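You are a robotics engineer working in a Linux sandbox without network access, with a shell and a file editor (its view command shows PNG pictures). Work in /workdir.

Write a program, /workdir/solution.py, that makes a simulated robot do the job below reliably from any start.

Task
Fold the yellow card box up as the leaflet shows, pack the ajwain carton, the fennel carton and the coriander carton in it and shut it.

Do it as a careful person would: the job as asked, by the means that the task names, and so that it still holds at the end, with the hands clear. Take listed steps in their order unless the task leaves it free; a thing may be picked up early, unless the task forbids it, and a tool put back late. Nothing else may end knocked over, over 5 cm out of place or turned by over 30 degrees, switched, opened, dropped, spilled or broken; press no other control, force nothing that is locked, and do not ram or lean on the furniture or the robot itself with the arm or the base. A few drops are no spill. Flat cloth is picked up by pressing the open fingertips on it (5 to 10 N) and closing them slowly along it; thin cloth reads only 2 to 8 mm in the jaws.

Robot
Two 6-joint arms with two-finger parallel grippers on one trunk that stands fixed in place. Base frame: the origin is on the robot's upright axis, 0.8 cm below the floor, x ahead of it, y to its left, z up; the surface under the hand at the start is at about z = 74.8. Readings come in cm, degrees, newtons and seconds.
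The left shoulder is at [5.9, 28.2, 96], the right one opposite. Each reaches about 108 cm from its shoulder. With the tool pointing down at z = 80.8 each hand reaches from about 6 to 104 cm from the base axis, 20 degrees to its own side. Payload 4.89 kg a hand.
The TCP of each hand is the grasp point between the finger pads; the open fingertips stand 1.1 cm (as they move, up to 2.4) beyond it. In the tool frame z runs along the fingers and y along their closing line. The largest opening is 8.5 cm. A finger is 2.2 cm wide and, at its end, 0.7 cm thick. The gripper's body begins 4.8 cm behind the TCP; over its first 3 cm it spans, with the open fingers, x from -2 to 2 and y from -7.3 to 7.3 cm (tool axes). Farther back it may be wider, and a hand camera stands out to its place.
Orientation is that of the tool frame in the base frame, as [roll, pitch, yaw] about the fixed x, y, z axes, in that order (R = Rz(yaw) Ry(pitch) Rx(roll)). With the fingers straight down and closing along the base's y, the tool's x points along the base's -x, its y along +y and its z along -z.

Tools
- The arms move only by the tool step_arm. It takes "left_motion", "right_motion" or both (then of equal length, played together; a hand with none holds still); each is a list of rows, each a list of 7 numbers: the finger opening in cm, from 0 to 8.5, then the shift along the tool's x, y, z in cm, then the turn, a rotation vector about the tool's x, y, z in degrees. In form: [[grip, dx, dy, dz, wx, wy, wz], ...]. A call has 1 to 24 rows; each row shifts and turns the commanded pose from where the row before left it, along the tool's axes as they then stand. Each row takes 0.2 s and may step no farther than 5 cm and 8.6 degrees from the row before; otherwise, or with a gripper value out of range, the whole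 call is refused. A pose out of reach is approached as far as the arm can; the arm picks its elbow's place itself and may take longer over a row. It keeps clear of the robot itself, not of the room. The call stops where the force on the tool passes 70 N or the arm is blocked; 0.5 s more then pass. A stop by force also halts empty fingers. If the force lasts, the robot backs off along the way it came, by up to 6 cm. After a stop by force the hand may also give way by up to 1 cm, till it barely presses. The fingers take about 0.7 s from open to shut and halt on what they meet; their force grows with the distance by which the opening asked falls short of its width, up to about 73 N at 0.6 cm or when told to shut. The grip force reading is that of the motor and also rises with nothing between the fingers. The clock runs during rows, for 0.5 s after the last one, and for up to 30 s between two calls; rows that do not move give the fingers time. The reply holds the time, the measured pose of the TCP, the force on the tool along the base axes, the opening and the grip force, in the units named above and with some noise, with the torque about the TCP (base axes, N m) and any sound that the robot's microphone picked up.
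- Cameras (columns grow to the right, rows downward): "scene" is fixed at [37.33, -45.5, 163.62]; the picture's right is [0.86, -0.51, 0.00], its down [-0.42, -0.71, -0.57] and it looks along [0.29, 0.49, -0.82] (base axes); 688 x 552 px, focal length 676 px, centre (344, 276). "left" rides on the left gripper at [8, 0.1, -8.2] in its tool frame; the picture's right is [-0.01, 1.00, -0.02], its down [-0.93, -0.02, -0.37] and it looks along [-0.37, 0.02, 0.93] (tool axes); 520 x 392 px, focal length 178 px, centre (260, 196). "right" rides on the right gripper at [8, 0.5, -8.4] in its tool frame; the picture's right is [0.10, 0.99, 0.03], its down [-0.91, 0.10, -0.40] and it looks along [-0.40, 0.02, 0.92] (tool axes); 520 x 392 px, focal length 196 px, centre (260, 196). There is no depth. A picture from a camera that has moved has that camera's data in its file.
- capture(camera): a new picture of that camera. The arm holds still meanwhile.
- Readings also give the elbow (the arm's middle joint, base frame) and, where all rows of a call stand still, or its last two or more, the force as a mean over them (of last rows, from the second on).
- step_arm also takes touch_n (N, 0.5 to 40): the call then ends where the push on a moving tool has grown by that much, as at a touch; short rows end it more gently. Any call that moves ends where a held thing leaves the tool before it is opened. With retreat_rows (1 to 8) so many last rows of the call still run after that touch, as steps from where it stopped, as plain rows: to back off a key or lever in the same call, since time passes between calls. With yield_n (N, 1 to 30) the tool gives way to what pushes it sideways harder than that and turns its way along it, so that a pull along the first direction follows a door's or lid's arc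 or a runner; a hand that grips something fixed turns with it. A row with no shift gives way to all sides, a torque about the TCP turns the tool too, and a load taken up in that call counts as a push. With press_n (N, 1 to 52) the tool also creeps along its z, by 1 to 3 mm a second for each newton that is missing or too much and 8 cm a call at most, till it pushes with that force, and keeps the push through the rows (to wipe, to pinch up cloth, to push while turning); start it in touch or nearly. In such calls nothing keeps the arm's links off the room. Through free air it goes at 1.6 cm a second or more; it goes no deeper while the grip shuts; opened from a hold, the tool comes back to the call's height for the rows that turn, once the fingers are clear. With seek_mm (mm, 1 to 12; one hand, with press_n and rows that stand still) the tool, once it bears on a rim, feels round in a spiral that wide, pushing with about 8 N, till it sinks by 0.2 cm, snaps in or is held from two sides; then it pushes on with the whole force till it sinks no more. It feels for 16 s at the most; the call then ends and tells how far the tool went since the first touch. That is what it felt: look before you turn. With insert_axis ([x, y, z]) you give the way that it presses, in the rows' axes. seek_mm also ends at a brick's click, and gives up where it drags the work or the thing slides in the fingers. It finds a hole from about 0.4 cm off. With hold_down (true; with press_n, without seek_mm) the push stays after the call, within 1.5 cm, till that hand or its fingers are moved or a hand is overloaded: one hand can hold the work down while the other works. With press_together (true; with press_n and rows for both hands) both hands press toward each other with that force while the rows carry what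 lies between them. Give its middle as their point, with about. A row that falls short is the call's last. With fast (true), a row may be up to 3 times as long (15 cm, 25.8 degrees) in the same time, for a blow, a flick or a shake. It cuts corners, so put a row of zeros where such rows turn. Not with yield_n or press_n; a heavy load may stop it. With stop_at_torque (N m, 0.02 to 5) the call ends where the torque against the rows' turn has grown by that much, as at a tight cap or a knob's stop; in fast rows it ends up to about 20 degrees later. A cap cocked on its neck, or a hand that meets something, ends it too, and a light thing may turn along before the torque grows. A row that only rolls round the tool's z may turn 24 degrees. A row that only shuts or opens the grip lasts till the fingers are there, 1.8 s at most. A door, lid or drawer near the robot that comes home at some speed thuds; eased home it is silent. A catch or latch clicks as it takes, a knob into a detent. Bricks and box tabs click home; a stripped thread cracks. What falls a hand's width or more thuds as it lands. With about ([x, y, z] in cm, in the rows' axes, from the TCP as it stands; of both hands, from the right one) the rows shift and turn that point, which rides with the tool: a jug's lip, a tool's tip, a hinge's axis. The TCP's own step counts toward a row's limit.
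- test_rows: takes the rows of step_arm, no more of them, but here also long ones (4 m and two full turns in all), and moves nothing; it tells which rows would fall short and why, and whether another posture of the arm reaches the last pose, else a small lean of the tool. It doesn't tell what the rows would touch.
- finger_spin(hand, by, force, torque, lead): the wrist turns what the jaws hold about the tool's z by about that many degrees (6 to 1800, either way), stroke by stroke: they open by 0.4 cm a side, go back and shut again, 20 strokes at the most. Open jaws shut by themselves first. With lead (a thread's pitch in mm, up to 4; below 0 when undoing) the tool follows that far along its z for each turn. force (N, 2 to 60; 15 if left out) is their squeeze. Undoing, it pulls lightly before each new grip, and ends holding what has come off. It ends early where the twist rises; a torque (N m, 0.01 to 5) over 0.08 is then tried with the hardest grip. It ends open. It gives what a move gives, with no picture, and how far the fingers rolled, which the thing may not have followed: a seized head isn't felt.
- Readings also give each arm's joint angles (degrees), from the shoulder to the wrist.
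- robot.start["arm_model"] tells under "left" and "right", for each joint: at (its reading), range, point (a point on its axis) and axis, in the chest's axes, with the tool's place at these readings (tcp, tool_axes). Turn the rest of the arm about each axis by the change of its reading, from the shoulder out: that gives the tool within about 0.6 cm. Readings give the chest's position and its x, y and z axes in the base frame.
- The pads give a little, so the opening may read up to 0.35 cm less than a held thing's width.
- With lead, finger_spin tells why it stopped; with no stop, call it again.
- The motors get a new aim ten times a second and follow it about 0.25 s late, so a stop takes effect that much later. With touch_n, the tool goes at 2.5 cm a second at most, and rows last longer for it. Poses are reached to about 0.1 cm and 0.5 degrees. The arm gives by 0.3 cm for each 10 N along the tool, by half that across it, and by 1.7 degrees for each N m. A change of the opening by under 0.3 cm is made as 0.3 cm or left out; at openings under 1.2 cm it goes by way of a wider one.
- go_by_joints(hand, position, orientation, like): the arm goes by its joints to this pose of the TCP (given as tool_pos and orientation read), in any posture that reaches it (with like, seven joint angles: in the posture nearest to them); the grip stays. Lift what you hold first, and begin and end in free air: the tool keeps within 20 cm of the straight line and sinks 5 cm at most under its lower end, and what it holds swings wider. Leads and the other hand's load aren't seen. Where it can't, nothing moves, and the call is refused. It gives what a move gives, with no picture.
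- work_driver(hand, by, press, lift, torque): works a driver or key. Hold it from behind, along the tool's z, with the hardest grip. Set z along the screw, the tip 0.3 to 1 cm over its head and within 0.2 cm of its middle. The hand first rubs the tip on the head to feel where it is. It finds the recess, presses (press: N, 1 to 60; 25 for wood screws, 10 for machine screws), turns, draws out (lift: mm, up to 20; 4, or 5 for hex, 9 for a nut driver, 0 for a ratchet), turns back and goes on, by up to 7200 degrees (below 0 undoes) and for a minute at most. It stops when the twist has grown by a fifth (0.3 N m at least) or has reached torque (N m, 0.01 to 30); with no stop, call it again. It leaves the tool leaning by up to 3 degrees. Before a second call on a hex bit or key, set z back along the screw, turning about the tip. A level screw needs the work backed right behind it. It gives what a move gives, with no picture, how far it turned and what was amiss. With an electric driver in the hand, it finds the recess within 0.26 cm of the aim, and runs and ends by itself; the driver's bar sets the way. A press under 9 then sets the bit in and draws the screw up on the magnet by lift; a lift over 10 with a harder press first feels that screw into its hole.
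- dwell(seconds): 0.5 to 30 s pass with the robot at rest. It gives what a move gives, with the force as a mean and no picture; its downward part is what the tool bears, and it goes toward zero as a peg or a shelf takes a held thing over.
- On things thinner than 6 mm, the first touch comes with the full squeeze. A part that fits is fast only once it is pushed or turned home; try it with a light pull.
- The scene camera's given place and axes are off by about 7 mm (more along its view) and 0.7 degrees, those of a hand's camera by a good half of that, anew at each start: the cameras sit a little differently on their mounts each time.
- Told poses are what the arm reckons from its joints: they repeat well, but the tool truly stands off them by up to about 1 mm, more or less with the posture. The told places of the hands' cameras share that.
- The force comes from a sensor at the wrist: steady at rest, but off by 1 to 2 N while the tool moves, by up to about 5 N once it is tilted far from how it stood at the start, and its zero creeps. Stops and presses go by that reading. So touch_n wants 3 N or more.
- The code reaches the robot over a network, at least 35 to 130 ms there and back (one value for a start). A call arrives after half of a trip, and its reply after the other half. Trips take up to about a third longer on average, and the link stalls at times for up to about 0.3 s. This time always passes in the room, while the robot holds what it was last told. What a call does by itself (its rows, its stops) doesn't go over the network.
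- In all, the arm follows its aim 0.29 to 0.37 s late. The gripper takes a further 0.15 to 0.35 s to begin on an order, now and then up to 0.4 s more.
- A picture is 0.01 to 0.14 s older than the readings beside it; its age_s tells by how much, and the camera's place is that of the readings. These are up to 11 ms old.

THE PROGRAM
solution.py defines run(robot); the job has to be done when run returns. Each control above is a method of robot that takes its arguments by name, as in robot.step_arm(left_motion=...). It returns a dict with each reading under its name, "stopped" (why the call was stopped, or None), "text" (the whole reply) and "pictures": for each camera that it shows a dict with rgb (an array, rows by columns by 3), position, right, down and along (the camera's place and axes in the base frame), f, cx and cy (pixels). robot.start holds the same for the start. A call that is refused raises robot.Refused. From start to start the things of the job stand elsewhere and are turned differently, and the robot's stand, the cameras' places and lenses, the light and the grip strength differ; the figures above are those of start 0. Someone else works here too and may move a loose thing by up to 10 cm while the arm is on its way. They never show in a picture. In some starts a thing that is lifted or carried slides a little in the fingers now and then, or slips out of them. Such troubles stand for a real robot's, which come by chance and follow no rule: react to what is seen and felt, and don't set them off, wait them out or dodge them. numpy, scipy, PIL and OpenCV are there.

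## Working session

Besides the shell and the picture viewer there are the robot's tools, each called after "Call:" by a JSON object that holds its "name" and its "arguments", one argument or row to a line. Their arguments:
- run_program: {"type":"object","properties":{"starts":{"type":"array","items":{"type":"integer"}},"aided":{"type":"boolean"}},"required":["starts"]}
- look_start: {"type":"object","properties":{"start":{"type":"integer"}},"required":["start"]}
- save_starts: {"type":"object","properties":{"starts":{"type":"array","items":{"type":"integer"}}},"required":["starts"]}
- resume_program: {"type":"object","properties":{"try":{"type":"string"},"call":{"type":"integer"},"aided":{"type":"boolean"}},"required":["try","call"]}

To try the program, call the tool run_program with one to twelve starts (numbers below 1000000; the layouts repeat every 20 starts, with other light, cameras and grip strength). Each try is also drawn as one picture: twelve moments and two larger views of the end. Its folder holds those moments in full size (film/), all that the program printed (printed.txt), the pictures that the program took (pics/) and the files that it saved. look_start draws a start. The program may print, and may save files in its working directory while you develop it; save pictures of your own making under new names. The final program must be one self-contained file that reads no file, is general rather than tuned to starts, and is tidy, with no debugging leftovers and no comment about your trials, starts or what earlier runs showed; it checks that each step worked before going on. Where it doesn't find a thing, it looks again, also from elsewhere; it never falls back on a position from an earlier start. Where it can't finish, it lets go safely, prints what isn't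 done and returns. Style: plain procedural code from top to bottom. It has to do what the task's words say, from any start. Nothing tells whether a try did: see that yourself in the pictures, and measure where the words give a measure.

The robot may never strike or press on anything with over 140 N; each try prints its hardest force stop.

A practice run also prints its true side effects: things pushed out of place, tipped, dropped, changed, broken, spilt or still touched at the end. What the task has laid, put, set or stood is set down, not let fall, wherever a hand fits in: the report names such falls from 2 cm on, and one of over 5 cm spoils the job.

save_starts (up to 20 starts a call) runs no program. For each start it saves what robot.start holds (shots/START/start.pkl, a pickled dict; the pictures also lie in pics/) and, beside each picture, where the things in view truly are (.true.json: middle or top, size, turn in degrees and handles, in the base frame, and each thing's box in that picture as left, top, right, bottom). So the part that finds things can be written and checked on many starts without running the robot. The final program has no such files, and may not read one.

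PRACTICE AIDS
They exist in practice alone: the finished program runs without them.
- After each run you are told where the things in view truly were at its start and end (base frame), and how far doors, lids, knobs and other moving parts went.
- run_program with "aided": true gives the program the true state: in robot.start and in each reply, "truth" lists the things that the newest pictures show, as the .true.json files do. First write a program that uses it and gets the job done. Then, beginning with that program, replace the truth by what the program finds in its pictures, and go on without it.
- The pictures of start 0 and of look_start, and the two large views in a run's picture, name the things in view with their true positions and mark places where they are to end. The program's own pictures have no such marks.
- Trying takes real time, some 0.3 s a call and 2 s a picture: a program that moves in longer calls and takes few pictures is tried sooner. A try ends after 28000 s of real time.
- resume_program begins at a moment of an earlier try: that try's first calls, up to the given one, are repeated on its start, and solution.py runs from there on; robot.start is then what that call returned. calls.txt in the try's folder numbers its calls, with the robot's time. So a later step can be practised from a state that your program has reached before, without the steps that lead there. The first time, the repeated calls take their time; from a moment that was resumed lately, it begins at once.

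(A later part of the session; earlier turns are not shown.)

```bash
cd /workdir && ls && cat mk && wc -l dev/*.py && cat dev/s.py
```

```text
__pycache__
crop.py
dev
ed.py
lg
lk
mk
old
pics
rect.py
runs
sh.py
shots
solution.py
start0
t.py
top.py
v
#!/usr/bin/env python3
# mk [LAST stage] [run folder, stage to resume at]
import sys,base64,re,py_compile
a=sys.argv[1:]; s=''.join(open(f'/workdir/dev/{f}.py').read() for f in 'm v p s dbg'.split())
s+=f"LAST={a[0] if a else 99}\n"
if len(a)>1:
    s+=f"RESUME={base64.b64encode(open(f'/workdir/runs/{a[1]}/state{a[2]}.pkl','rb').read())!r}\n"
    L=open(f'/workdir/runs/{a[1]}/log.txt').read(); t=float((re.search(rf'== {a[2]} .* t=(.*)',L) or re.search(r'== done t=(.*)',L)).group(1))
    print([l.strip() for l in open(f'/workdir/runs/{a[1]}/calls.txt') if abs(float(l.split()[1])-t)<.06])
else: s+="RESUME=None\n"
open('/workdir/solution.py','w').write(s); py_compile.compile('/workdir/solution.py',doraise=True)
    68 dev/base0.py
    16 dev/data.py
    63 dev/dbg.py
    30 dev/e1.py
    55 dev/e10.py
    50 dev/e11.py
    31 dev/e12.py
    34 dev/e13.py
    21 dev/e14.py
    17 dev/e15.py
    27 dev/e16.py
    26 dev/e17.py
    30 dev/e18.py
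    20 dev/e19.py
    27 dev/e2.py
    25 dev/e20.py
    31 dev/e21.py
    25 dev/e22.py
    33 dev/e23.py
    21 dev/e24.py
    24 dev/e25.py
    29 dev/e26.py
    19 dev/e27.py
    19 dev/e3.py
    18 dev/e4.py
    17 dev/e5.py
    17 dev/e6.py
    25 dev/e7.py
    30 dev/e8.py
    41 dev/e9.py
    49 dev/f.py
    42 dev/g.py
    52 dev/kin.py
   199 dev/m.py
     7 dev/needs.py
   305 dev/p.py
    19 dev/q.py
    20 dev/r1.py
   463 dev/s.py
     6 dev/t1.py
    29 dev/t2.py
    20 dev/t3.py
    22 dev/t4.py
    25 dev/t5.py
    19 dev/t6.py
    28 dev/t7.py
   348 dev/v.py
    29 dev/vt.py
  2571 total


def blank_needs():
    poses = [("left", tip_pose((14.6, 0, 0), (-90, 3.2, 0), 7.5, 1)), ("left", tip_pose((14.6, 0, 8), (-90, 3.2, 0), 7.5, 1)),
             ("left", tip_pose((14.8, 5.5, 0.7), (-90, 12, 0), 4, 1)), ("left", tip_pose((15.3, 5.5, 3.8), (-90, 12, 0), 4, 1)),
             ("right", tip_pose((10.3, -12.3, 8), (90, 8, 0), 4.5)), ("right", tip_pose((6.9, -5.2, 2.3), (-52, 8, 0), 1))]
    return poses, [-14.7, -20.5j, -9 + 28j, 13 + 28j, 14 - 13j]


def over(x, y, z, spin):
    return tip_pose((x, y, z), (spin, 0, 0), 8.5)


def look(paths, crease=None, expected={}):
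    """Takes the hands along their paths and sees where the box is and whether the given crease stands as expected, or how else."""
    go(paths)
    shots = pictures(*paths)
    before = S["box"]
    moving = {name: 8 if name in expected else 3 for name in (*expected, "back wall", "lid") if {**before, **expected}[name] not in (0, 90)}
    loose = {**{name: 2 for name in CREASES if {**before, **expected}[name] not in (0, 90)}, **moving}
    guess = {**before, **expected}
    if crease:
        spreads = {"x": 1, "y": 1, "yaw": 3, **loose}
        likely = best_fit(shots, [guess], spreads)
        other = best_fit(shots, [{**before, crease: angle} for angle in range(1, 136, 10)], spreads)
        log(f"  scan {crease} {likely[crease]:.0f}:{evidence(shots, likely):.0f} {other[crease]:.0f}:{evidence(shots, other):.0f}")  # DEV
        if evidence(shots, other) > evidence(shots, likely) + 8:
            guess, likely = before, other
        guess = {**guess, **{key: likely[key] for key in ("x", "y", "yaw", *moving)}}
    set_box(guess)
    if not locate_box(shots, loose):
        set_box(before)
        raise RuntimeError("the box does not look as it should")
    S["box"].update({name: max(0, S["box"][name]) if name in moving else guess[name] for name in CREASES})
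    scan(shots, expected)  # DEV


def take_hold(hand, x, y, lean, newtons):
    """Presses the box's floor onto the table with the fingertips, unless the hand does so already."""
    side = HANDS[hand]
    if np.linalg.norm(tip_now(hand) - (x, y, 0.8)) < 1.5 and force(hand)[2] > 10:
        return
    for low in HANDS:
        if tip_now(low)[2] < 2:
            lift(low, 3 if low == hand else 9)
    at = lambda z: tip_pose((x, y, z), (-90 * side, 0, lean * side), 3)
    go({hand: [at(min(9, tip_now(hand)[2])), at(2.5), at(1.2)]})
    hold_down(hand, newtons)


def study_blank():
    """Looks at the blank closely from three sides, which tells both its place and how the cameras sit."""
    shots = []
    for spin in (70, 0, -90):
        go({"left": [over(0, 22, 16, spin)], "right": [over(0, -12, 14, -spin)]})
        shots += pictures(*HANDS)
    before = S["box"]
    if not locate_box(shots[-2:]) or abs(place(S["box"]) - place(before)) > 1 or not locate_box(shots, MOUNT):
        raise RuntimeError("the blank is not where it was")


def lay_out():
    place_blank()
    study_blank()


def outer_finger(hinge, out, spin, lean, grip):
    """Which finger is the outer one at a panel, and the poses that put its tip so far out from the crease and so high."""
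    finger = np.sign(aim(spin)[:, 1] @ out)
    return finger, lambda r, z, more=0: tip_pose(hinge + out * r + UP * z, (spin, *((lean + more) * out[:2])), grip, finger)


def lift_edge(hand, hinge, out, length, spin, scoop, bites):
    """Raises a flat panel with a pad pressed against its edge. On the way the pad leans back by scoop; bites tells
    how far in it presses at each angle."""
    finger, at = outer_finger(hinge, out, spin, 3.2, 7.5)
    go({hand: [at(length + 0.7, z) for z in (8, 2, 0.5)]})
    go({hand: [at(length + 0.7, -0.8)]}, 0.2, touch_n=3)
    z = tip_now(hand, finger)[2] - hinge[2]
    rep("table", hand, finger)  # DEV
    go({hand: [at(length, z - 0.05), at(length - bites[0], z - 0.08)]}, 0.3)
    rep("edge", hand, finger)  # DEV
    length = (tip_now(hand, finger) - hinge) @ out
    go({hand: [at((length - bite) * cosd(a), z + (length - bite) * sind(a), min(1.5 * a, scoop)) for a, bite in bites.items()]})
    rep("lifted", hand, finger)  # DEV


def raise_side(name, sign):
    out = vec(sign, 0, 0)
    take_hold("right", -1.3 * sign, -1.5, 32, 48)
    look({"left": [over(sign * 6, 11, 14, -90)]})
    lift_edge("left", vec(sign * 9.15, 0, 0.15), out, 4.8, -90, 10, dict.fromkeys((0, 4, 10, 18, 27, 36, 45, 54, 62), 0.75))
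    away = [shifted("left", out * 0.8 + UP), shifted("left", out * 2.3 + UP), shifted("left", out * 2 + UP * 5)]
    look({"left": away + [over(sign * 7, 8, 13, -90)]}, name, {name: 25})


def bend_side(name, sign):
    """Gets a finger under a raised side and bends it well past upright, so that it springs back to about there."""
    height = 4.8
    take_hold("right", -1.3 * sign, -1.5, 32, 48)
    finger, at = outer_finger(vec(sign * 9.3, 5.5, 0.15), vec(sign, 0, 0), -90, 12, 4)
    under = [at(height + r, z) for r, z in ((0, 8), (1.2, 4.6), (1.2, 2.8), (0.9, 1.8), (0.7, 0.5), (0.2, 0.5))]
    by_edge = [at(height * cosd(a) - 0.3, height * sind(a) - 1.4) for a in range(28, 85, 10)]
    by_face = [at(3.7 * cosd(a) + 0.15 * sind(a), 3.7 * sind(a) - 0.15 * cosd(a)) for a in (88, 98, 108, 118, 128, 136, 143)]
    go({"left": under + by_edge + by_face})
    wait(3)
    rep("over", "left", finger)  # DEV
    back = [at(3.9 * cosd(a), 3.9 * sind(a) + 0.15) for a in (122, 102, 82)]
    look({"left": back + [at(1.8, height), at(1.8, 8), over(sign * 4, 9, 14, -90)]}, name, {name: 77})


def fold_sides():
    for name, sign in (("near side", -1), ("far side", 1)):
        insist(name, 11, raise_side, sign)
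        insist(name, 68, bend_side, sign)


def insist(name, least, fold, *how):
    """Folds a crease, again if need be, till it is seen to stand at least that far."""
    for _ in range(3):
        if S["box"][name] < least:
            fold(name, *how)
    if S["box"][name] < least:
        raise RuntimeError(f"the {name} does not stay folded")


def hold_for(worker):
    """Has the other hand hold the box down, from the far end, while this one works at its own end."""
    holder, end = ("right", 1) if worker == "left" else ("left", -1)
    if tip_now(holder)[2] > 2:
        if tip_now(worker)[2] < 2:
            lift(worker)
        look({worker: [over(3, 13 * end, 12, -90 * end)], holder: [tip_pose((0, -8 * end, 12), (90 * end, 0, -32 * end), 5)]})
        take_hold(holder, 0, -2 * end, 32, 44)
        look({worker: [over(3, 13 * end, 12, -90 * end)]})


def fold_ear(name, sign, end):
    """Takes an ear between the fingers and twists it about its crease."""
    hand, lean = "left" if end > 0 else "right", sign * 8

    def at(a, height, grip):
        p = vec(sign * 9.15, end * 8.32, 0.15) + rot(vec(0, lean, 0)) @ vec(-sign * 4 * sind(a), end * 4 * cosd(a), height)
        return tip_pose(p, (sign * end * (a - 90), lean, 0), grip)

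    hold_for(hand)
    start = S["box"][name]
    go({hand: [at(start, 8, 4.5), at(start, 5, 4.5), at(start, 2.2, 4.5), at(start, 2.2, 0.6)]})
    go({hand: [at(a, 2.2, 0.6) for a in np.linspace(start, 140, 19)[1:]]})
    rep("twisted", hand)  # DEV
    back = [at(a, 2.2, 0.6) for a in np.linspace(132, 80, 8)] + [at(80, 2.2, 3), at(80, 8, 3)]
    look({hand: back + [over(sign * 3 + 3, end * 13, 13, 0)]}, name, {name: 70})


def fold_ears():
    for end, word in ((1, "back"), (-1, "front")):
        insist(f"far {word} ear", 55, fold_ear, 1, end)
        insist(f"near {word} ear", 55, fold_ear, -1, end)


def slope(angle):
    """The direction at that angle above the box's y axis."""
    return vec(0, cosd(angle), sind(angle))


def fold_front_wall(name):
    """Raises the front wall with the two panels beyond it, and starts their creases by tipping them over the ears."""
    hinge, out, length = vec(0, -8.65, 0.15), vec(0, -1, 0), 10.1
    hold_for("right")
    if S["box"][name] < 9:
        bites = {a: np.interp(a, [0, 10, 25, 50], [0.35, 0.4, 0.55, 0.6]) for a in (0, 2, 5, 9, 13, 17, 21, 25, 30, 35, 40, 46, 52)}
        lift_edge("right", hinge, out, length, 0, 16, bites)
        _, at = outer_finger(hinge, out, 0, 16, 7.5)
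        go({"right": [at(8, 9), at(11, 7)]})
        rep("off")  # DEV
    _, at = outer_finger(vec(0, 0, 0), out, 0, 12, 5.5)
    under = [at(20, 9), at(20, 3), at(19.6, 0.95), at(19, 0.95)]
    up = [at(8.35 + length * cosd(a), length * sind(a) - 1.05) for a in range(15, 95, 8)]
    tipped = lambda a: at(8.4 - 4.1 * sind(a) + 0.15 * cosd(a), 4.95 + 4.1 * cosd(a) + 0.15 * sind(a))
    go({"right": under + up + [tipped(a) for a in (20, 40, 60, 65)]})
    rep("tipped")  # DEV
    back = [tipped(a) for a in (45, 25, 0)] + [at(11, 8.7), at(14, 7.5), at(16.5, 7), at(17, 11)]
    look({"right": back + [over(0, -13, 17, 0)]}, name, {name: 40, "wall top": 18})


def corner_pose(first, second, down, corner=1):
    """The pose that puts one corner of each fingertip at the two points, the fingers running about along down."""
    grip = float(np.linalg.norm(second - first))
    y = (second - first) / grip
    x = np.cross(y, down) / np.linalg.norm(np.cross(y, down))
    axes = S["axes"] @ np.column_stack([x, y, np.cross(x, y)])
    return world((first + second) / 2) - axes @ vec(1.1 * corner, 0, tip_length(grip)), axes, min(grip, 8.5)


def on_inner_wall(wall, top, inner, along=3.0):
    """A point on the outer face of the inner wall, with the three creases of the front at these angles."""
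    turn = 180 - wall - top - inner
    return vec(-3.8, -8.65, 0.15) + 4.8 * slope(180 - wall) + 0.7 * slope(180 - wall - top) + along * slope(turn) + 0.15 * slope(turn + 90)


def roll_inner_wall():
    """With the sides held upright, rolls the inner wall over the ears and pinches it against the front wall."""

    def both(p, x, lean, z=4.0):
        return corner_pose(vec(x, p[1] + 1.9, z), p, slope(lean - 90))

    def swung(a):
        dip, lean = np.interp(a, [45, 90], [-15, -25]), np.interp(a, [-12, 90], [-5, -3])
        arm = np.interp(a, [-12, 20, 45, 90], [5.8, 7.7, 7.7, 5.6]) * vec(-cosd(a) * cosd(dip), -sind(a) * cosd(dip), sind(dip))
        return corner_pose(level + arm, level, rot(UP * a) @ slope(lean - 90))

    def pinched(inner, along, dip):
        p = on_inner_wall(90, 96, inner, along)
        return corner_pose(p - (p[1] + 8.85) * slope(dip) / cosd(dip), p, -UP)

    first, level = on_inner_wall(*(S["box"][crease] for crease in CREASES[:3])), on_inner_wall(87, 87, 8)
    side = lambda x, z, grip: tip_pose((x, 2.5, z), (-90, 0, 32), grip)
    go({"right": [both(first + (0, -2, 4), -10.8, 35, 8), both(first + (0, -1, 0), -10.8, 35)],
        "left": [side(9.7, 9, 5), side(9.7, 2.2, 5)]})
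    go({"left": [side(9.15, 2.2, 3), side(9.15, 2.2, 0)]})
    hold_down("left", 10)
    rep("side held", "left")  # DEV
    for part in (((50, 20, 0, -10.8), (65, 22, 2, -10.8), (80, 25, 5, -10.8)), ((81, 25, 5, -10), (82, 26, 5, -9.25)),
                 [(*angles, -9.25) for angles in ((88, 30, 9), (89, 37, 13), (88, 50, 13), (87, 62, 13), (87, 74, 10), (87, 87, 8))]):
        points = [(on_inner_wall(*angles), x, np.interp(sum(angles), [65, 110, 182], [35, 20, -5])) for *angles, x in part]
        go({"right": [both(p, x, lean, min(4.0, p[2] - 1.5)) for p, x, lean in points]})
        rep(part[-1], "right", 1)  # DEV
    go({"right": [swung(a) for a in np.linspace(-12, 90, 15)]})
    rep("swung", "right", 1)  # DEV
    for stage in ((8, 3, 25), (16, 3, 25), (28, 3.1, 22), (38, 3.3, 17), (46, 3.5, 11), (52, 3.7, 5), (57, 3.8, 0)):
        go({"right": [pinched(*stage)]})
    rep("pinched", "right", 1)  # DEV
    z = tip_now("right")[2]
    for grip in (2.35, 2.0, 1.65, 1.3, 0.95, 0.6):
        outer = vec(-3.8, -8.85 + max(0, 1 - grip) / 2, z)
        go({"right": [corner_pose(outer, outer + (0, grip, 0), -UP)]})
    rep("shut", "right", 1)  # DEV
    go({"right": [shifted("right", (0, 0, 0), 4), shifted("right", (0, 0, 7), 4)]})


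def pitched(p, pitch):
    """A point of the box, once that is tipped up about its front edge."""
    return vec(0, -8.8, 0) + rot(vec(pitch, 0, 0)) @ (vec(*p) - vec(0, -8.8, 0))


def wall_pose(grip, height=1.8, pitch=0):
    return tip_pose(pitched((0, -8.3, height), pitch), (0, 0, -pitch), grip)


def fold_front():
    """Folds the front wall over the ears and presses on it till the inner wall's two tabs have clicked into the floor."""
    insist("front wall", 25, fold_front_wall)
    if tip_now("left")[2] < 2:
        lift("left")
    look({"right": [over(0, -13, 17, 45)], "left": [over(0, 17, 16, -90)]}, None, {name: S["box"][name] + 0.1 for name in CREASES[:2]})
    S["events"] = ""
    roll_inner_wall()
    for x in (0, -4, 3):
        if S["events"].count("click") < 2:
            go({"right": [tip_pose((x, -8, z), (0, 0, 0), 0) for z in (9, 6, 5, 3.9)]})
            rep("pressed")  # DEV
            go({"right": [tip_pose((x, -8, 9), (0, 0, 0), 0)]})
    log("  clicks", S["events"].count("click"))  # DEV
    if "click" in S["events"]:
        S["box"].update(dict.fromkeys(CREASES[:3] + ["near side", "far side", "near front ear", "far front ear"], 90))
    resync("left")
    go({"left": [shifted("left", (0, 0, 0), 4), shifted("left", (0, 2, 8), 4)]})
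    if "click" not in S["events"]:
        raise RuntimeError("the tabs of the inner wall do not click home")


def on_lid(wall, lid, along, gap=0.0):
    """A point on the lid's middle line, or that far off its outer face, with the back wall and the lid at these angles."""
    return vec(0, 8.65, 0.15) + 4.8 * slope(wall) + along * slope(wall + lid) + gap * slope(wall + lid - 90)


def lid_pose(wall, pitch, grip, along=16.3):
    return world(pitched(on_lid(wall, 0, along), pitch)), S["axes"] @ aim(0, 0, 90 - wall - pitch), grip


def ears_pose(y, z, pitch, lean=0):
    return tip_pose(pitched((0, y, z), pitch), (90, 0, -pitch - lean), 8.5)


def twist_pose(name, wall, lid, angle, grip, off=0):
    """The pose that holds a wing or the flap at that angle to the lid, or stands off from there."""
    along = slope(wall + lid)
    if name == "flap":
        out = slope(wall + lid + angle)
        p, back, camera_side = on_lid(wall, lid, 16.33) + 2.7 * out, vec(sind(10), 0, 0) + out * cosd(10), vec(-1, 0, 0)
    else:
        sign = 1 if name == "far wing" else -1
        out = vec(sign, 0, 0) * cosd(angle) + slope(wall + lid + 90) * sind(angle)
        p, back, camera_side = on_lid(wall, lid, 12.8) + (sign * 8.7, 0, 0) + 2.5 * out, along * cosd(28) + out * sind(28), -sign * out
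    y = np.cross(camera_side, back) / np.linalg.norm(np.cross(camera_side, back))
    return world(p + (off + 1.2) * back), S["axes"] @ np.column_stack([np.cross(back, y), y, -back]), grip


def move_tray():
    """Takes the tray by its front wall and slides it to where the lid can be reached from all sides."""
    poses = [("left", twist_pose(name, 38, 0, angle, 6, off)) for name, angle, off in
             (("far wing", 0, 6), ("far wing", 0, 0), ("near wing", 139, 0), ("flap", 50, 0), ("flap", 80, 7), ("flap", 134, 0))]
    poses += [("left", lid_pose(0, 22, 7, 24)), ("right", ears_pose(12, 8, 22)), ("right", over(3.5, 1, 13, 90))]
    centre, turn = best_place((poses, [-11 - 9j, -11 + 12j, 13 + 28j]), -1)
    log("  tray room", np.round(room((poses, []), place(S["box"]), turned(S["box"]["yaw"])), 1), np.round(room((poses, []), centre, turn), 1), centre, round(np.angle(turn, deg=True)))  # DEV
    go({"right": [wall_pose(4, 8), wall_pose(4), wall_pose(0.5)]})
    rep("wall")  # DEV
    if not 0.7 < opening("right") < 1.4:
        raise RuntimeError("the front wall is not between the fingers")
    set_box({**S["box"], "x": centre.real, "y": centre.imag, "yaw": np.angle(turn, deg=True)})
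    go({"right": [wall_pose(0.5, 1.9), wall_pose(0.5)], "left": [lid_view()]}, 1.5)
    look({"left": [lid_view()]})


def fold_back_wall(name):
    """Tips the tray so that the left hand can take the lid, sweeps the back ears in, and raises the back wall by the lid."""
    go({"left": [tip_pose((0, 32, 22), (-20, 0, 40), 7), lid_pose(0, 22, 7, 24)]})
    go({"right": [wall_pose(0.5, pitch=pitch) for pitch in (5, 11, 17, 22)]})
    rep("pitched")  # DEV
    go({"left": [lid_pose(0, 22, 7), lid_pose(0, 22, 0)]})
    rep("lid", "left")  # DEV
    go({"right": [wall_pose(4, pitch=22), wall_pose(4, 8, 22), ears_pose(12, 8, 22), ears_pose(12, 1, 22)]})
    go({"right": [ears_pose(7.6, 1, 22, 8)]})
    rep("swept")  # DEV
    go({"right": [ears_pose(7.6, 0.7, pitch, 8) for pitch in (17, 11, 5, 0)],
        "left": [lid_pose(22 - pitch, pitch, 0) for pitch in (17, 11, 5, 0)]})
    hold_down("right", 15)
    go({"left": [lid_pose(wall, 0, 0) for wall in (28, 35, 42, 49, 56, 62)]})
    wait(2)
    rep("62", "left")  # DEV
    go({"left": [lid_pose(wall, 0, 0) for wall in (54, 46, 38, 30)]})
    lift("right", 7)
    take_hold("right", 0, 0, 25, 30)
    rep("hold")  # DEV
    go({"left": [lid_pose(wall, 0, 0) for wall in (38, 46, 54, 62, 70, 78, 85, 91)]})
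    wait(5)
    rep("91", "left")  # DEV
    back = [lid_pose(wall, 0, 0) for wall in (83, 75, 67, 59, 52)] + [lid_pose(52, 0, 7), lid_pose(52, 0, 7, 24)]
    look({"left": back + [lid_view()]}, name, {name: 38, "lid": 1, "near back ear": 85, "far back ear": 85})


def lid_view():
    return tip_pose((0, 22, 27), (0, 0, 12), 8.5)


def fold_back():
    look({"right": [over(3, -10, 15, 0)], "left": [over(3, 24, 20, -20)]})
    move_tray()
    insist("back wall", 25, fold_back_wall)


def twist_panel(name, most):
    """Takes a wing or the flap between the fingers, twists it as far as it goes and lets the crease settle there."""
    at = lambda *how: twist_pose(name, S["box"]["back wall"], S["box"]["lid"], *how)
    take_hold("right", 0, 0, 25, 30)
    start = S["box"][name]
    go({"left": [at(start + 25, 6, 10), at(start, 6, 6), at(start, 6), at(start, 0)]})
    rep("gripped", "left")  # DEV
    if name == "flap":
        lift("right")
        go({"right": [tip_pose((0, -22, 14), (90, 0, -35), 5)]})
    go({"left": [at(a, 0) for a in np.linspace(start, most, 20)[1:]]})
    wait(8)
    rep("twisted", "left")  # DEV
    look({"left": [at(a, 0) for a in np.linspace(most - 6, 81, 9)] + [at(81, 3.5), at(81, 3.5, 8), lid_view()]}, name, {name: 79})


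def fold_lid():
    for name, most in (("near wing", 139), ("far wing", 139), ("flap", 134)):
        insist(name, 68, twist_panel, most)


def pack():
    """Sets the first two cartons side by side, parts them with the fingers and sets the third between them."""
    for name, sign in zip(CARTONS, (1, -1, 0)):
        width = S["cartons"][name]["width"]
        if not sign:
            between = lambda z, grip: tip_pose((0, 0.9, z), (90, 0, 0), grip)
            go({"right": [between(8, 0), between(3.5, 0)]})
            if not go({"right": [between(1.2, 0)]}, 0.5, touch_n=4):
                go({"right": [between(1.2, grip) for grip in (width / 2, width, width + 1.4)]})
            go({"right": [shifted("right", (0, 0, 0), 3), between(10, 3)]})
        move_carton(name, complex(*world((sign * (width / 2 + 1.25), 0.9, 0))[:2]), S["box"]["yaw"] + 90, True)


def shut_pose(wall, lid, along=8, gap=0.0, x=10.7, dip=0.1):
    """One fingertip on the lid's outer face, the other beside the far wing, at x and that far down it."""
    lean = np.interp(wall + lid, [30, 60, 90, 130, 180], [66, 65, 50, 30, 20])
    trailing = wall + lid + lean >= 180
    along -= 2.2 * trailing
    return corner_pose(on_lid(wall, lid, along, gap + 0.15) + (3.5, 0, 0), on_lid(wall, lid, along, gap - dip) + (x, 0, 0),
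                       slope(-90 - lean), 1 if trailing else -1)


def swing_lid():
    """Swings the lid over till its wings are inside the sides. Of the left hand, one finger pushes the lid and the other
    the far wing; of the right hand, one finger holds the near side down and the other pushes the near wing."""
    fulcrum, normal = world((-9, -3.2, 4.95)), S["axes"] @ vec(cosd(76), 0, sind(76))

    def pivoted(pose, degrees):
        turn = rot(normal * degrees)
        return fulcrum + turn @ (pose[0] - fulcrum), turn @ pose[1], pose[2]

    def on_side(z):
        axes = S["axes"] @ rot(vec(4, 0, 0)) @ aim(180, -76, 0)
        p, axes, grip = pivoted((fulcrum - axes @ vec(-1.1, 3.3, tip_length(6.6) - 1.3), axes, 6.6), 26)
        return p + UP * z, axes, grip

    def swung(angle, *how, **finger):
        bent = max(np.interp(angle, [63, 74, 85, 98, 180], [0, 2, 5, 8, 90]), lid * 1.15)
        return shut_pose(angle - bent, bent, *how, **finger)

    wall, lid = S["box"]["back wall"], S["box"]["lid"]
    go({"right": [tip_pose((-9, -4, 15), (spin, -lean, 0), 6.6) for spin, lean in ((70, 10), (140, 30))] + [on_side(8), on_side(3), on_side(0.5)],
        "left": [tip_pose((0, 32, 27), (-45, 0, 20), 5), tip_pose((0, 34, 18), (-90, 0, 55), 5),
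                 shut_pose(wall, lid, 21, 2.5), shut_pose(wall, lid, np.interp(wall + lid, [45, 70], [14, 8]), 2)]})
    hold_down("right", 40)
    wait(1)
    grab("right"); rep("hold", "right", 1); log(S["reply"]["right_joint angles"])  # DEV
    raising = [swung(a, np.interp(a, [45, 74], [14, 8])) for a in np.linspace(wall + lid + 5, 112, 9)]
    guiding = [swung(a, x=x, dip=dip) for a, x, dip in ((116, 10.5, 1.1), (120, 10.2, 2.2), (123, 9.8, 2.2), (125, 9.3, 2.2))]
    for path in (raising[:3], raising[3:6], raising[6:], guiding):
        go({"left": path})
        rep("swing", "left", -1); rep("A", "right", 1)  # DEV
        if force("right")[2] < 12:
            raise RuntimeError("the box has slipped from under the hand")
    resync("right")
    hold_down("right", 30, [pivoted(S["pose"]["right"], -degrees) for degrees in range(3, 19, 3)])
    rep("pivoted", "right", -1)  # DEV
    if go({"left": [swung(a, x=8.6, dip=2.2) for a in (125, 129, 133, 138, 143)]}, touch_n=14):
        raise RuntimeError("a wing does not go in")
    rep("53", "left", -1); rep("B", "right", -1)  # DEV
    go({"left": [shut_pose(90, 54, x=10, dip=1.5), shut_pose(90, 55)]})
    resync("right")
    go({"right": [shifted("right", (-0.6, 0, 0.9)), shifted("right", (-4, 0, 2))]})
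    rep("free", "left", -1)  # DEV
    go({"left": [shut_pose(90, 60), shut_pose(90, 64)], "right": [tip_pose((-14, -10, 12), (140, -40, 0), 0), tip_pose((-10, -14, 12), (70, -10, -25), 0)]})
    rep("64", "left", -1)  # DEV


def shut_lid():
    """Swings the lid down and tucks the flap in behind the front wall."""
    tuck = lambda y, z: tip_pose(vec(-3, y, z) - 0.7 * slope(50), (0, 0, -50), 0)
    look({"right": [over(0, -10, 15, 0)], "left": [lid_view()]})
    swing_lid()
    go({"right": [tuck(-12, 9), tuck(-9.5, 8)], "left": [shut_pose(90, 70)]})
    rep("70", "left", -1)  # DEV
    for y, z, lid in ((-6.6, 8, 73), (-6.9, 7.2, 77), (-7.2, 6.7, 81)):
        go({"right": [tuck(y, z)], "left": [shut_pose(90, lid)]})
        rep(lid, "left", -1)  # DEV
    go({"right": [tuck(-14, 10)]})
    go({"left": [shut_pose(90, lid) for lid in (84, 86, 88)]}, touch_n=15)
    rep("88", "left", -1)  # DEV
    look({"left": [shifted("left", UP * 8), over(3, 20, 18, -90)], "right": [over(0, -14, 14, 90)]},
         "lid", dict.fromkeys(CREASES, 90) | {"lid": 89})


def run(robot):
    begin(robot)
    jobs = [("find the things", survey), ("bring the blank within reach", place_blank), ("study", study_blank), ("fold the sides", fold_sides),
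            ("fold the ears", fold_ears), ("fold the front", fold_front), ("fold the back wall", fold_back),
            ("fold the wings and the flap", fold_lid), ("pack the cartons", pack), ("shut the lid", shut_lid)]
    return dev_run(jobs)  # DEV
```

```bash
cd /workdir && cat dev/m.py && cat dev/dbg.py
```

```text
import re

import numpy as np
import cv2
from scipy.spatial.transform import Rotation

HANDS = {"left": 1, "right": -1}
DOWN = np.diag([-1.0, 1.0, -1.0])
UP = np.array([0.0, 0.0, 1.0])
S = {}


def vec(*v):
    return np.array(v, float)


def sind(a):
    return np.sin(np.radians(a))


def cosd(a):
    return np.cos(np.radians(a))


def turned(degrees):
    """Places and directions on the table are complex numbers, x + iy."""
    return np.exp(1j * np.radians(degrees))


def rot(degrees):
    return Rotation.from_rotvec(np.radians(degrees)).as_matrix()


def turn_between(a, b):
    return np.degrees(Rotation.from_matrix(a.T @ b).as_rotvec())


def aim(spin, lean_x=0.0, lean_y=0.0):
    """Tool axes: fingers down, spun about the upright, the wrist leaning toward +x and +y."""
    return rot(vec(-lean_y, lean_x, 0)) @ rot(UP * spin) @ DOWN


def aim_of(hand, axes):
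    swing = np.cross(UP, -axes[:, 2])
    size = np.linalg.norm(swing)
    swing = swing / max(size, 1e-9) * np.degrees(np.arctan2(size, -axes[2, 2]))
    twist = rot(swing).T @ axes @ DOWN
    least = -180 if hand == "left" else -140
    return vec((np.degrees(np.arctan2(twist[1, 0], twist[0, 0])) - least) % 360 + least, swing[1], -swing[0])


def tip_length(grip):
    return np.interp(grip, [0, 1, 2, 3, 4, 5, 6, 7, 8.5], [2.37, 2.4, 2.38, 2.32, 2.22, 2.06, 1.86, 1.6, 1.07])


def measured(hand):
    r = S["reply"]
    return vec(*r[hand + "_tool_pos"]), Rotation.from_euler("xyz", r[hand + "_orientation"], degrees=True).as_matrix()


def force(hand):
    return vec(*S["reply"][hand + "_ft_force"])


def begin(robot):
    S.update(robot=robot, reply=robot.start, events="", mount=dict.fromkeys(MOUNT, 0.0))
    S["pose"] = {h: (*measured(h), opening(h)) for h in HANDS}
    if "arm_model" not in robot.start: return  # DEV
    S["shoulder"] = {h: vec(*robot.start["chest position"]) + robot.start["arm_model"][h]["point"][0] for h in HANDS}


def steps(hand, waypoints, stride):
    start, out = S["pose"][hand], []
    for end in waypoints:
        a, b = aim_of(hand, start[1]), aim_of(hand, end[1])
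        n = int(max(1, np.ceil(np.linalg.norm(end[0] - start[0]) / stride - 1e-6), np.ceil(np.linalg.norm(b - a) / 8.4 - 1e-6)))
        while True:
            axes = [aim(*(a + (b - a) * k / n)) for k in range(n + 1)]
            if max(np.linalg.norm(turn_between(p, q)) for p, q in zip(axes, axes[1:])) < 8.55:
                break
            n += 1
        out += [(start[0] + (end[0] - start[0]) * k / n, axes[k], end[2]) for k in range(1, n + 1)]
        start = end
    return out


def opening(hand):
    return float(np.clip(S["reply"][hand + "_opening"], 0, 8.5))


def hand_spheres(pose):
    """Balls (centre and radius) that cover a hand: first its two fingers, then knuckles, body, camera and wrist."""
    p, axes, grip = pose
    tip = tip_length(grip)
    finger = [(grip / 2 + 0.4, tip - 0.8, 1.35), (grip / 2 + 0.6, tip - 2.7, 1.5), (grip / 2 + 1.8, tip - 4.8, 1.9),
              (grip / 4 + 3.8, tip / 2 - 6, 1.6), (5.8, -7.5, 1.5), (grip / 4 + 1, -5, 2)]
    balls = vec(*[(0, side * y, z, r) for y, z, r in finger for side in (1, -1)], (0, 0, -9.5, 4.2), (0, 0, -14, 4.2),
                (0, 0, -19, 4.2), (0, 0, -24, 6), (8.3, 0, -9.3, 2.8), (-5, 0, -9, 1.8))
    return np.c_[p + balls[:, :3] @ axes.T, balls[:, 3]]


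def clearance(pose):
    """How far the gripper's knuckles, camera and wrist stay above the table."""
    balls = hand_spheres(pose)[8:]
    return (balls[:, 2] - balls[:, 3]).min() - S["origin"][2]


def move(paths, stride=4.8, **options):
    """Takes the hands through their waypoints (TCP, axes, opening); returns why it stopped, if it did."""
    for _ in range(60):
        tracks = {h: steps(h, w, stride) for h, w in paths.items() if w}
        if not tracks:
            return None
        for track in tracks.values():
            if min(map(clearance, track)) < 0.5:
                raise RuntimeError("a hand would come too near the table")
        n = min(24, max(map(len, tracks.values())))
        rows = {}
        for h, track in tracks.items():
            track += [track[-1]] * (n - len(track))
            rows[h + "_motion"] = [[float(v) for v in (b[2], *(a[1].T @ (b[0] - a[0])), *turn_between(a[1], b[1]))]
                                   for a, b in zip([S["pose"][h]] + track, track[:n])]
        S["reply"] = S["robot"].step_arm(**rows, **options)
        S["events"] += S["reply"]["text"]
        sounds()  # DEV
        short = re.search(r"out of reach.*?row (\d+).*", S["reply"]["text"])
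        stop = S["reply"]["stopped"]
        if short:
            n = int(short.group(1))
            log("SHORT", short.group(0))  # DEV
        for h, track in tracks.items():
            S["pose"][h] = track[n - 1]
        if stop:
            row = re.search(r"row (\d+)", stop)
            n = int(row.group(1)) - 1 if row else n - 1
            for h, track in tracks.items():
                S["pose"][h] = (*measured(h), track[n][2])
            if "changed by as much" not in stop:
                log("STOP", stop[:70])  # DEV
            if "held thing left" not in stop:
                return stop
        if short:
            return short.group(0)
        paths = {h: track[n:] for h, track in tracks.items()}
    return "kept stopping"


def go(paths, stride=4.8, **options):
    """A move that has to run to its end, or to a touch if one is asked for; returns whether it touched."""
    stop = move(paths, stride, **options)
    if stop and not ("touch_n" in options and "changed by as much" in stop):
        raise RuntimeError("a move was cut short: " + stop)
    return bool(stop)


def wait(seconds):
    S["reply"] = S["robot"].dwell(seconds=seconds)


def resync(hand):
    S["pose"][hand] = (*measured(hand), S["pose"][hand][2])


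def world(p):
    return S["origin"] + S["axes"] @ vec(*p)


def local(p):
    return S["axes"].T @ (p - S["origin"])


def tip_pose(p, way, grip, finger=0):
    """The pose that puts the fingertips' middle (or the inner edge of finger +1 or -1) at p of the box frame."""
    axes = S["axes"] @ aim(*way)
    return world(p) - axes @ vec(0, finger * grip / 2, tip_length(grip)), axes, grip


def tip_now(hand, finger=0):
    p, axes = measured(hand)
    grip = max(0.0, S["reply"][hand + "_opening"])
    return local(p + axes @ vec(0, finger * grip / 2, tip_length(grip)))


def shifted(hand, by, grip=None):
    p, axes, g = S["pose"][hand]
    return p + S["axes"] @ vec(*by), axes, g if grip is None else grip


def hold_down(hand, newtons, path=None):
    """Presses straight down, along the path if there is one, and keeps pressing."""
    down = S["pose"][hand][1].T @ -UP
    go({hand: path or [S["pose"][hand]] * 2}, press_n=newtons, hold_down=True, insert_axis=[float(v) for v in down])
    resync(hand)


def lift(hand, by=9.0):
    resync(hand)
    go({hand: [shifted(hand, UP * by)]})
    resync(hand)


import pickle,traceback,base64,time
np.set_printoptions(suppress=True,linewidth=200,precision=2)
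D=dict(n=0,T={},last={},raw=[])
NAMES={'far side':'right side','near side':'left side','flap':'lid flap','far wing':'right lid wing','near wing':'left lid wing'}
def tname(k): return NAMES.get(k,k.replace('far','right').replace('near','left'))
def ab(k): return {'far wing':'fW','near wing':'nW'}.get(k,''.join(w[0] for w in k.split()))
def log(*a):
    with open('log.txt','a') as f: print(*a,file=f)
def truth(r):
    t=r.get('truth') or []
    if isinstance(t,dict): t=t['things']
    D['last']={x['name'].replace('yellow card box','').strip() or 'box':x for x in t}; D['T'].update(D['last'])
def tpose():
    T=D['last']; M={'left side':(-9.15,0),'right side':(9.15,0),'front wall':(0,-8.65),'back wall':(0,8.65)}
    if 'box' not in T: return None
    b=T['box']
    if sum(k in T for k in M)<2: return vec(*b['centre'][:2],b['centre'][2]-.15,b['yaw'])
    P=np.array([complex(*M[k]) for k in M if k in T]+[0]); Q=np.array([complex(*T[k]['pivot'][:2]) for k in M if k in T]+[complex(*b['centre'][:2])])
    a=np.angle(((Q-Q.mean())*np.conj(P-P.mean())).sum()); c=Q.mean()-P.mean()*np.exp(1j*a)
    return vec(c.real,c.imag,(sum(b['foot_top_z'])+b['centre'][2]-.45)/3,np.degrees(a))
def off():
    p=tpose()
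    if p is None: return ''
    e=local(p[:3]); return f"| {e[0]:.1f} {e[1]:.1f} {(p[3]-S['box']['yaw']+180)%360-180:.1f}"+(f" TILT{D['last']['box']['tilt']}" if D['last']['box']['tilt'] else '')
def ang():
    T=D['last']; new={k:T[tname(k)]['now'] for k in CREASES if tname(k) in T}; old=D.setdefault('ang',{})
    s=' '.join(f"{ab(k)}={v:.0f}" for k,v in new.items() if abs(v-old.get(k,0))>2); old.update({k:v for k,v in new.items() if abs(v-old.get(k,0))>2}); return s
def rep(tag,h='right',finger=0):
    log(f"{S['reply']['time']:.0f}",tag,h[0],' '.join(f'{v:.2f}' for v in tip_now(h,finger)),f"g{S['reply'][h+'_opening']:.1f}",'F'+','.join(f'{v:.0f}' for v in S['axes'].T@force(h)),ang(),off())
def grab(c):
    r=S['robot'].capture(camera=c); truth(r); return r['pictures'][c]
def sounds():
    truth(S['reply'])
    s=[l for l in S['reply']['text'].split('\n') if not l.startswith(('left_','right_','chest','time','stop','left joints','right joints'))]
    if s: log('TEXT',[l[:110] for l in s])
def note(shots,before,after,loose):
    D['n']+=1
    pickle.dump(dict(shots=[{k:(v.astype(np.float16) if k=='rgb' else v) for k,v in s.items() if k not in CHANNELS} for s in shots],before=before,after=dict(after),loose=loose,T=D['T'],pose=tpose(),S={k:v for k,v in S.items() if k not in('robot','reply','events')}),open(f"look{D['n']:03d}.pkl",'wb'))
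    a=f"{S['reply']['time']:.0f} look{D['n']} {after['thing']} a{agreement(shots,after):.2f} at {after['x']:.1f},{after['y']:.1f},{after['yaw']:.0f}"
    if after['thing']=='box':
        p=tpose()
        if p is not None: a+=f" err {after['x']-p[0]:.1f} {after['y']-p[1]:.1f} {after['z']-p[2]:.1f} {(after['yaw']-p[3]+180)%360-180:.1f}"
        log(a,*[f"{ab(k)}{after[k]:.0f}/{D['T'].get(tname(k),{}).get('now',-1):.0f}" for k in loose if k in CREASES and loose[k]>4])
    else:
        u=D['T'].get(after['thing']+' carton')
        log(a,f"w{after['width']:.2f}",*([f"err {after['x']-u['centre'][0]:.1f} {after['y']-u['centre'][1]:.1f} {(after['yaw']-u['yaw']+90)%180-90:.0f} w{u['size'][1]} tilt{u['tilt']}"] if u else []))
def scan(shots,expected):
    for k in expected:
        t=D['last'].get(tname(k))
        if t and abs(t['now']-S['box'][k])>14: log('  CHEAT',k,t['now']); S['box'][k]=t['now']
def dev_run(jobs):
    first=0
    if RESUME:
        first,st=pickle.loads(base64.b64decode(RESUME)); st.pop('pose'); S.update(st)
    for k,(name,job) in enumerate(jobs):
        if k<first or k>LAST: continue
        log(f"== {k} {name} t={S['reply']['time']}"); pickle.dump((k,{k:v for k,v in S.items() if k not in('robot','reply','events')}),open(f'state{k}.pkl','wb'))
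        try: job()
        except Exception as e:
            log('FAIL',repr(e)[:200],[f'{f.name}:{f.lineno}' for f in traceback.extract_tb(e.__traceback__)][1:]); rep('end','left'); rep('end'); [grab(c) for c in ('left','right','scene')]; return
    log(f"== done t={S['reply']['time']}"); grab('scene'); D['ang']={}; log(ang()); pickle.dump((LAST+1,{k:v for k,v in S.items() if k not in('robot','reply','events')}),open(f'state{LAST+1}.pkl','wb'))
```

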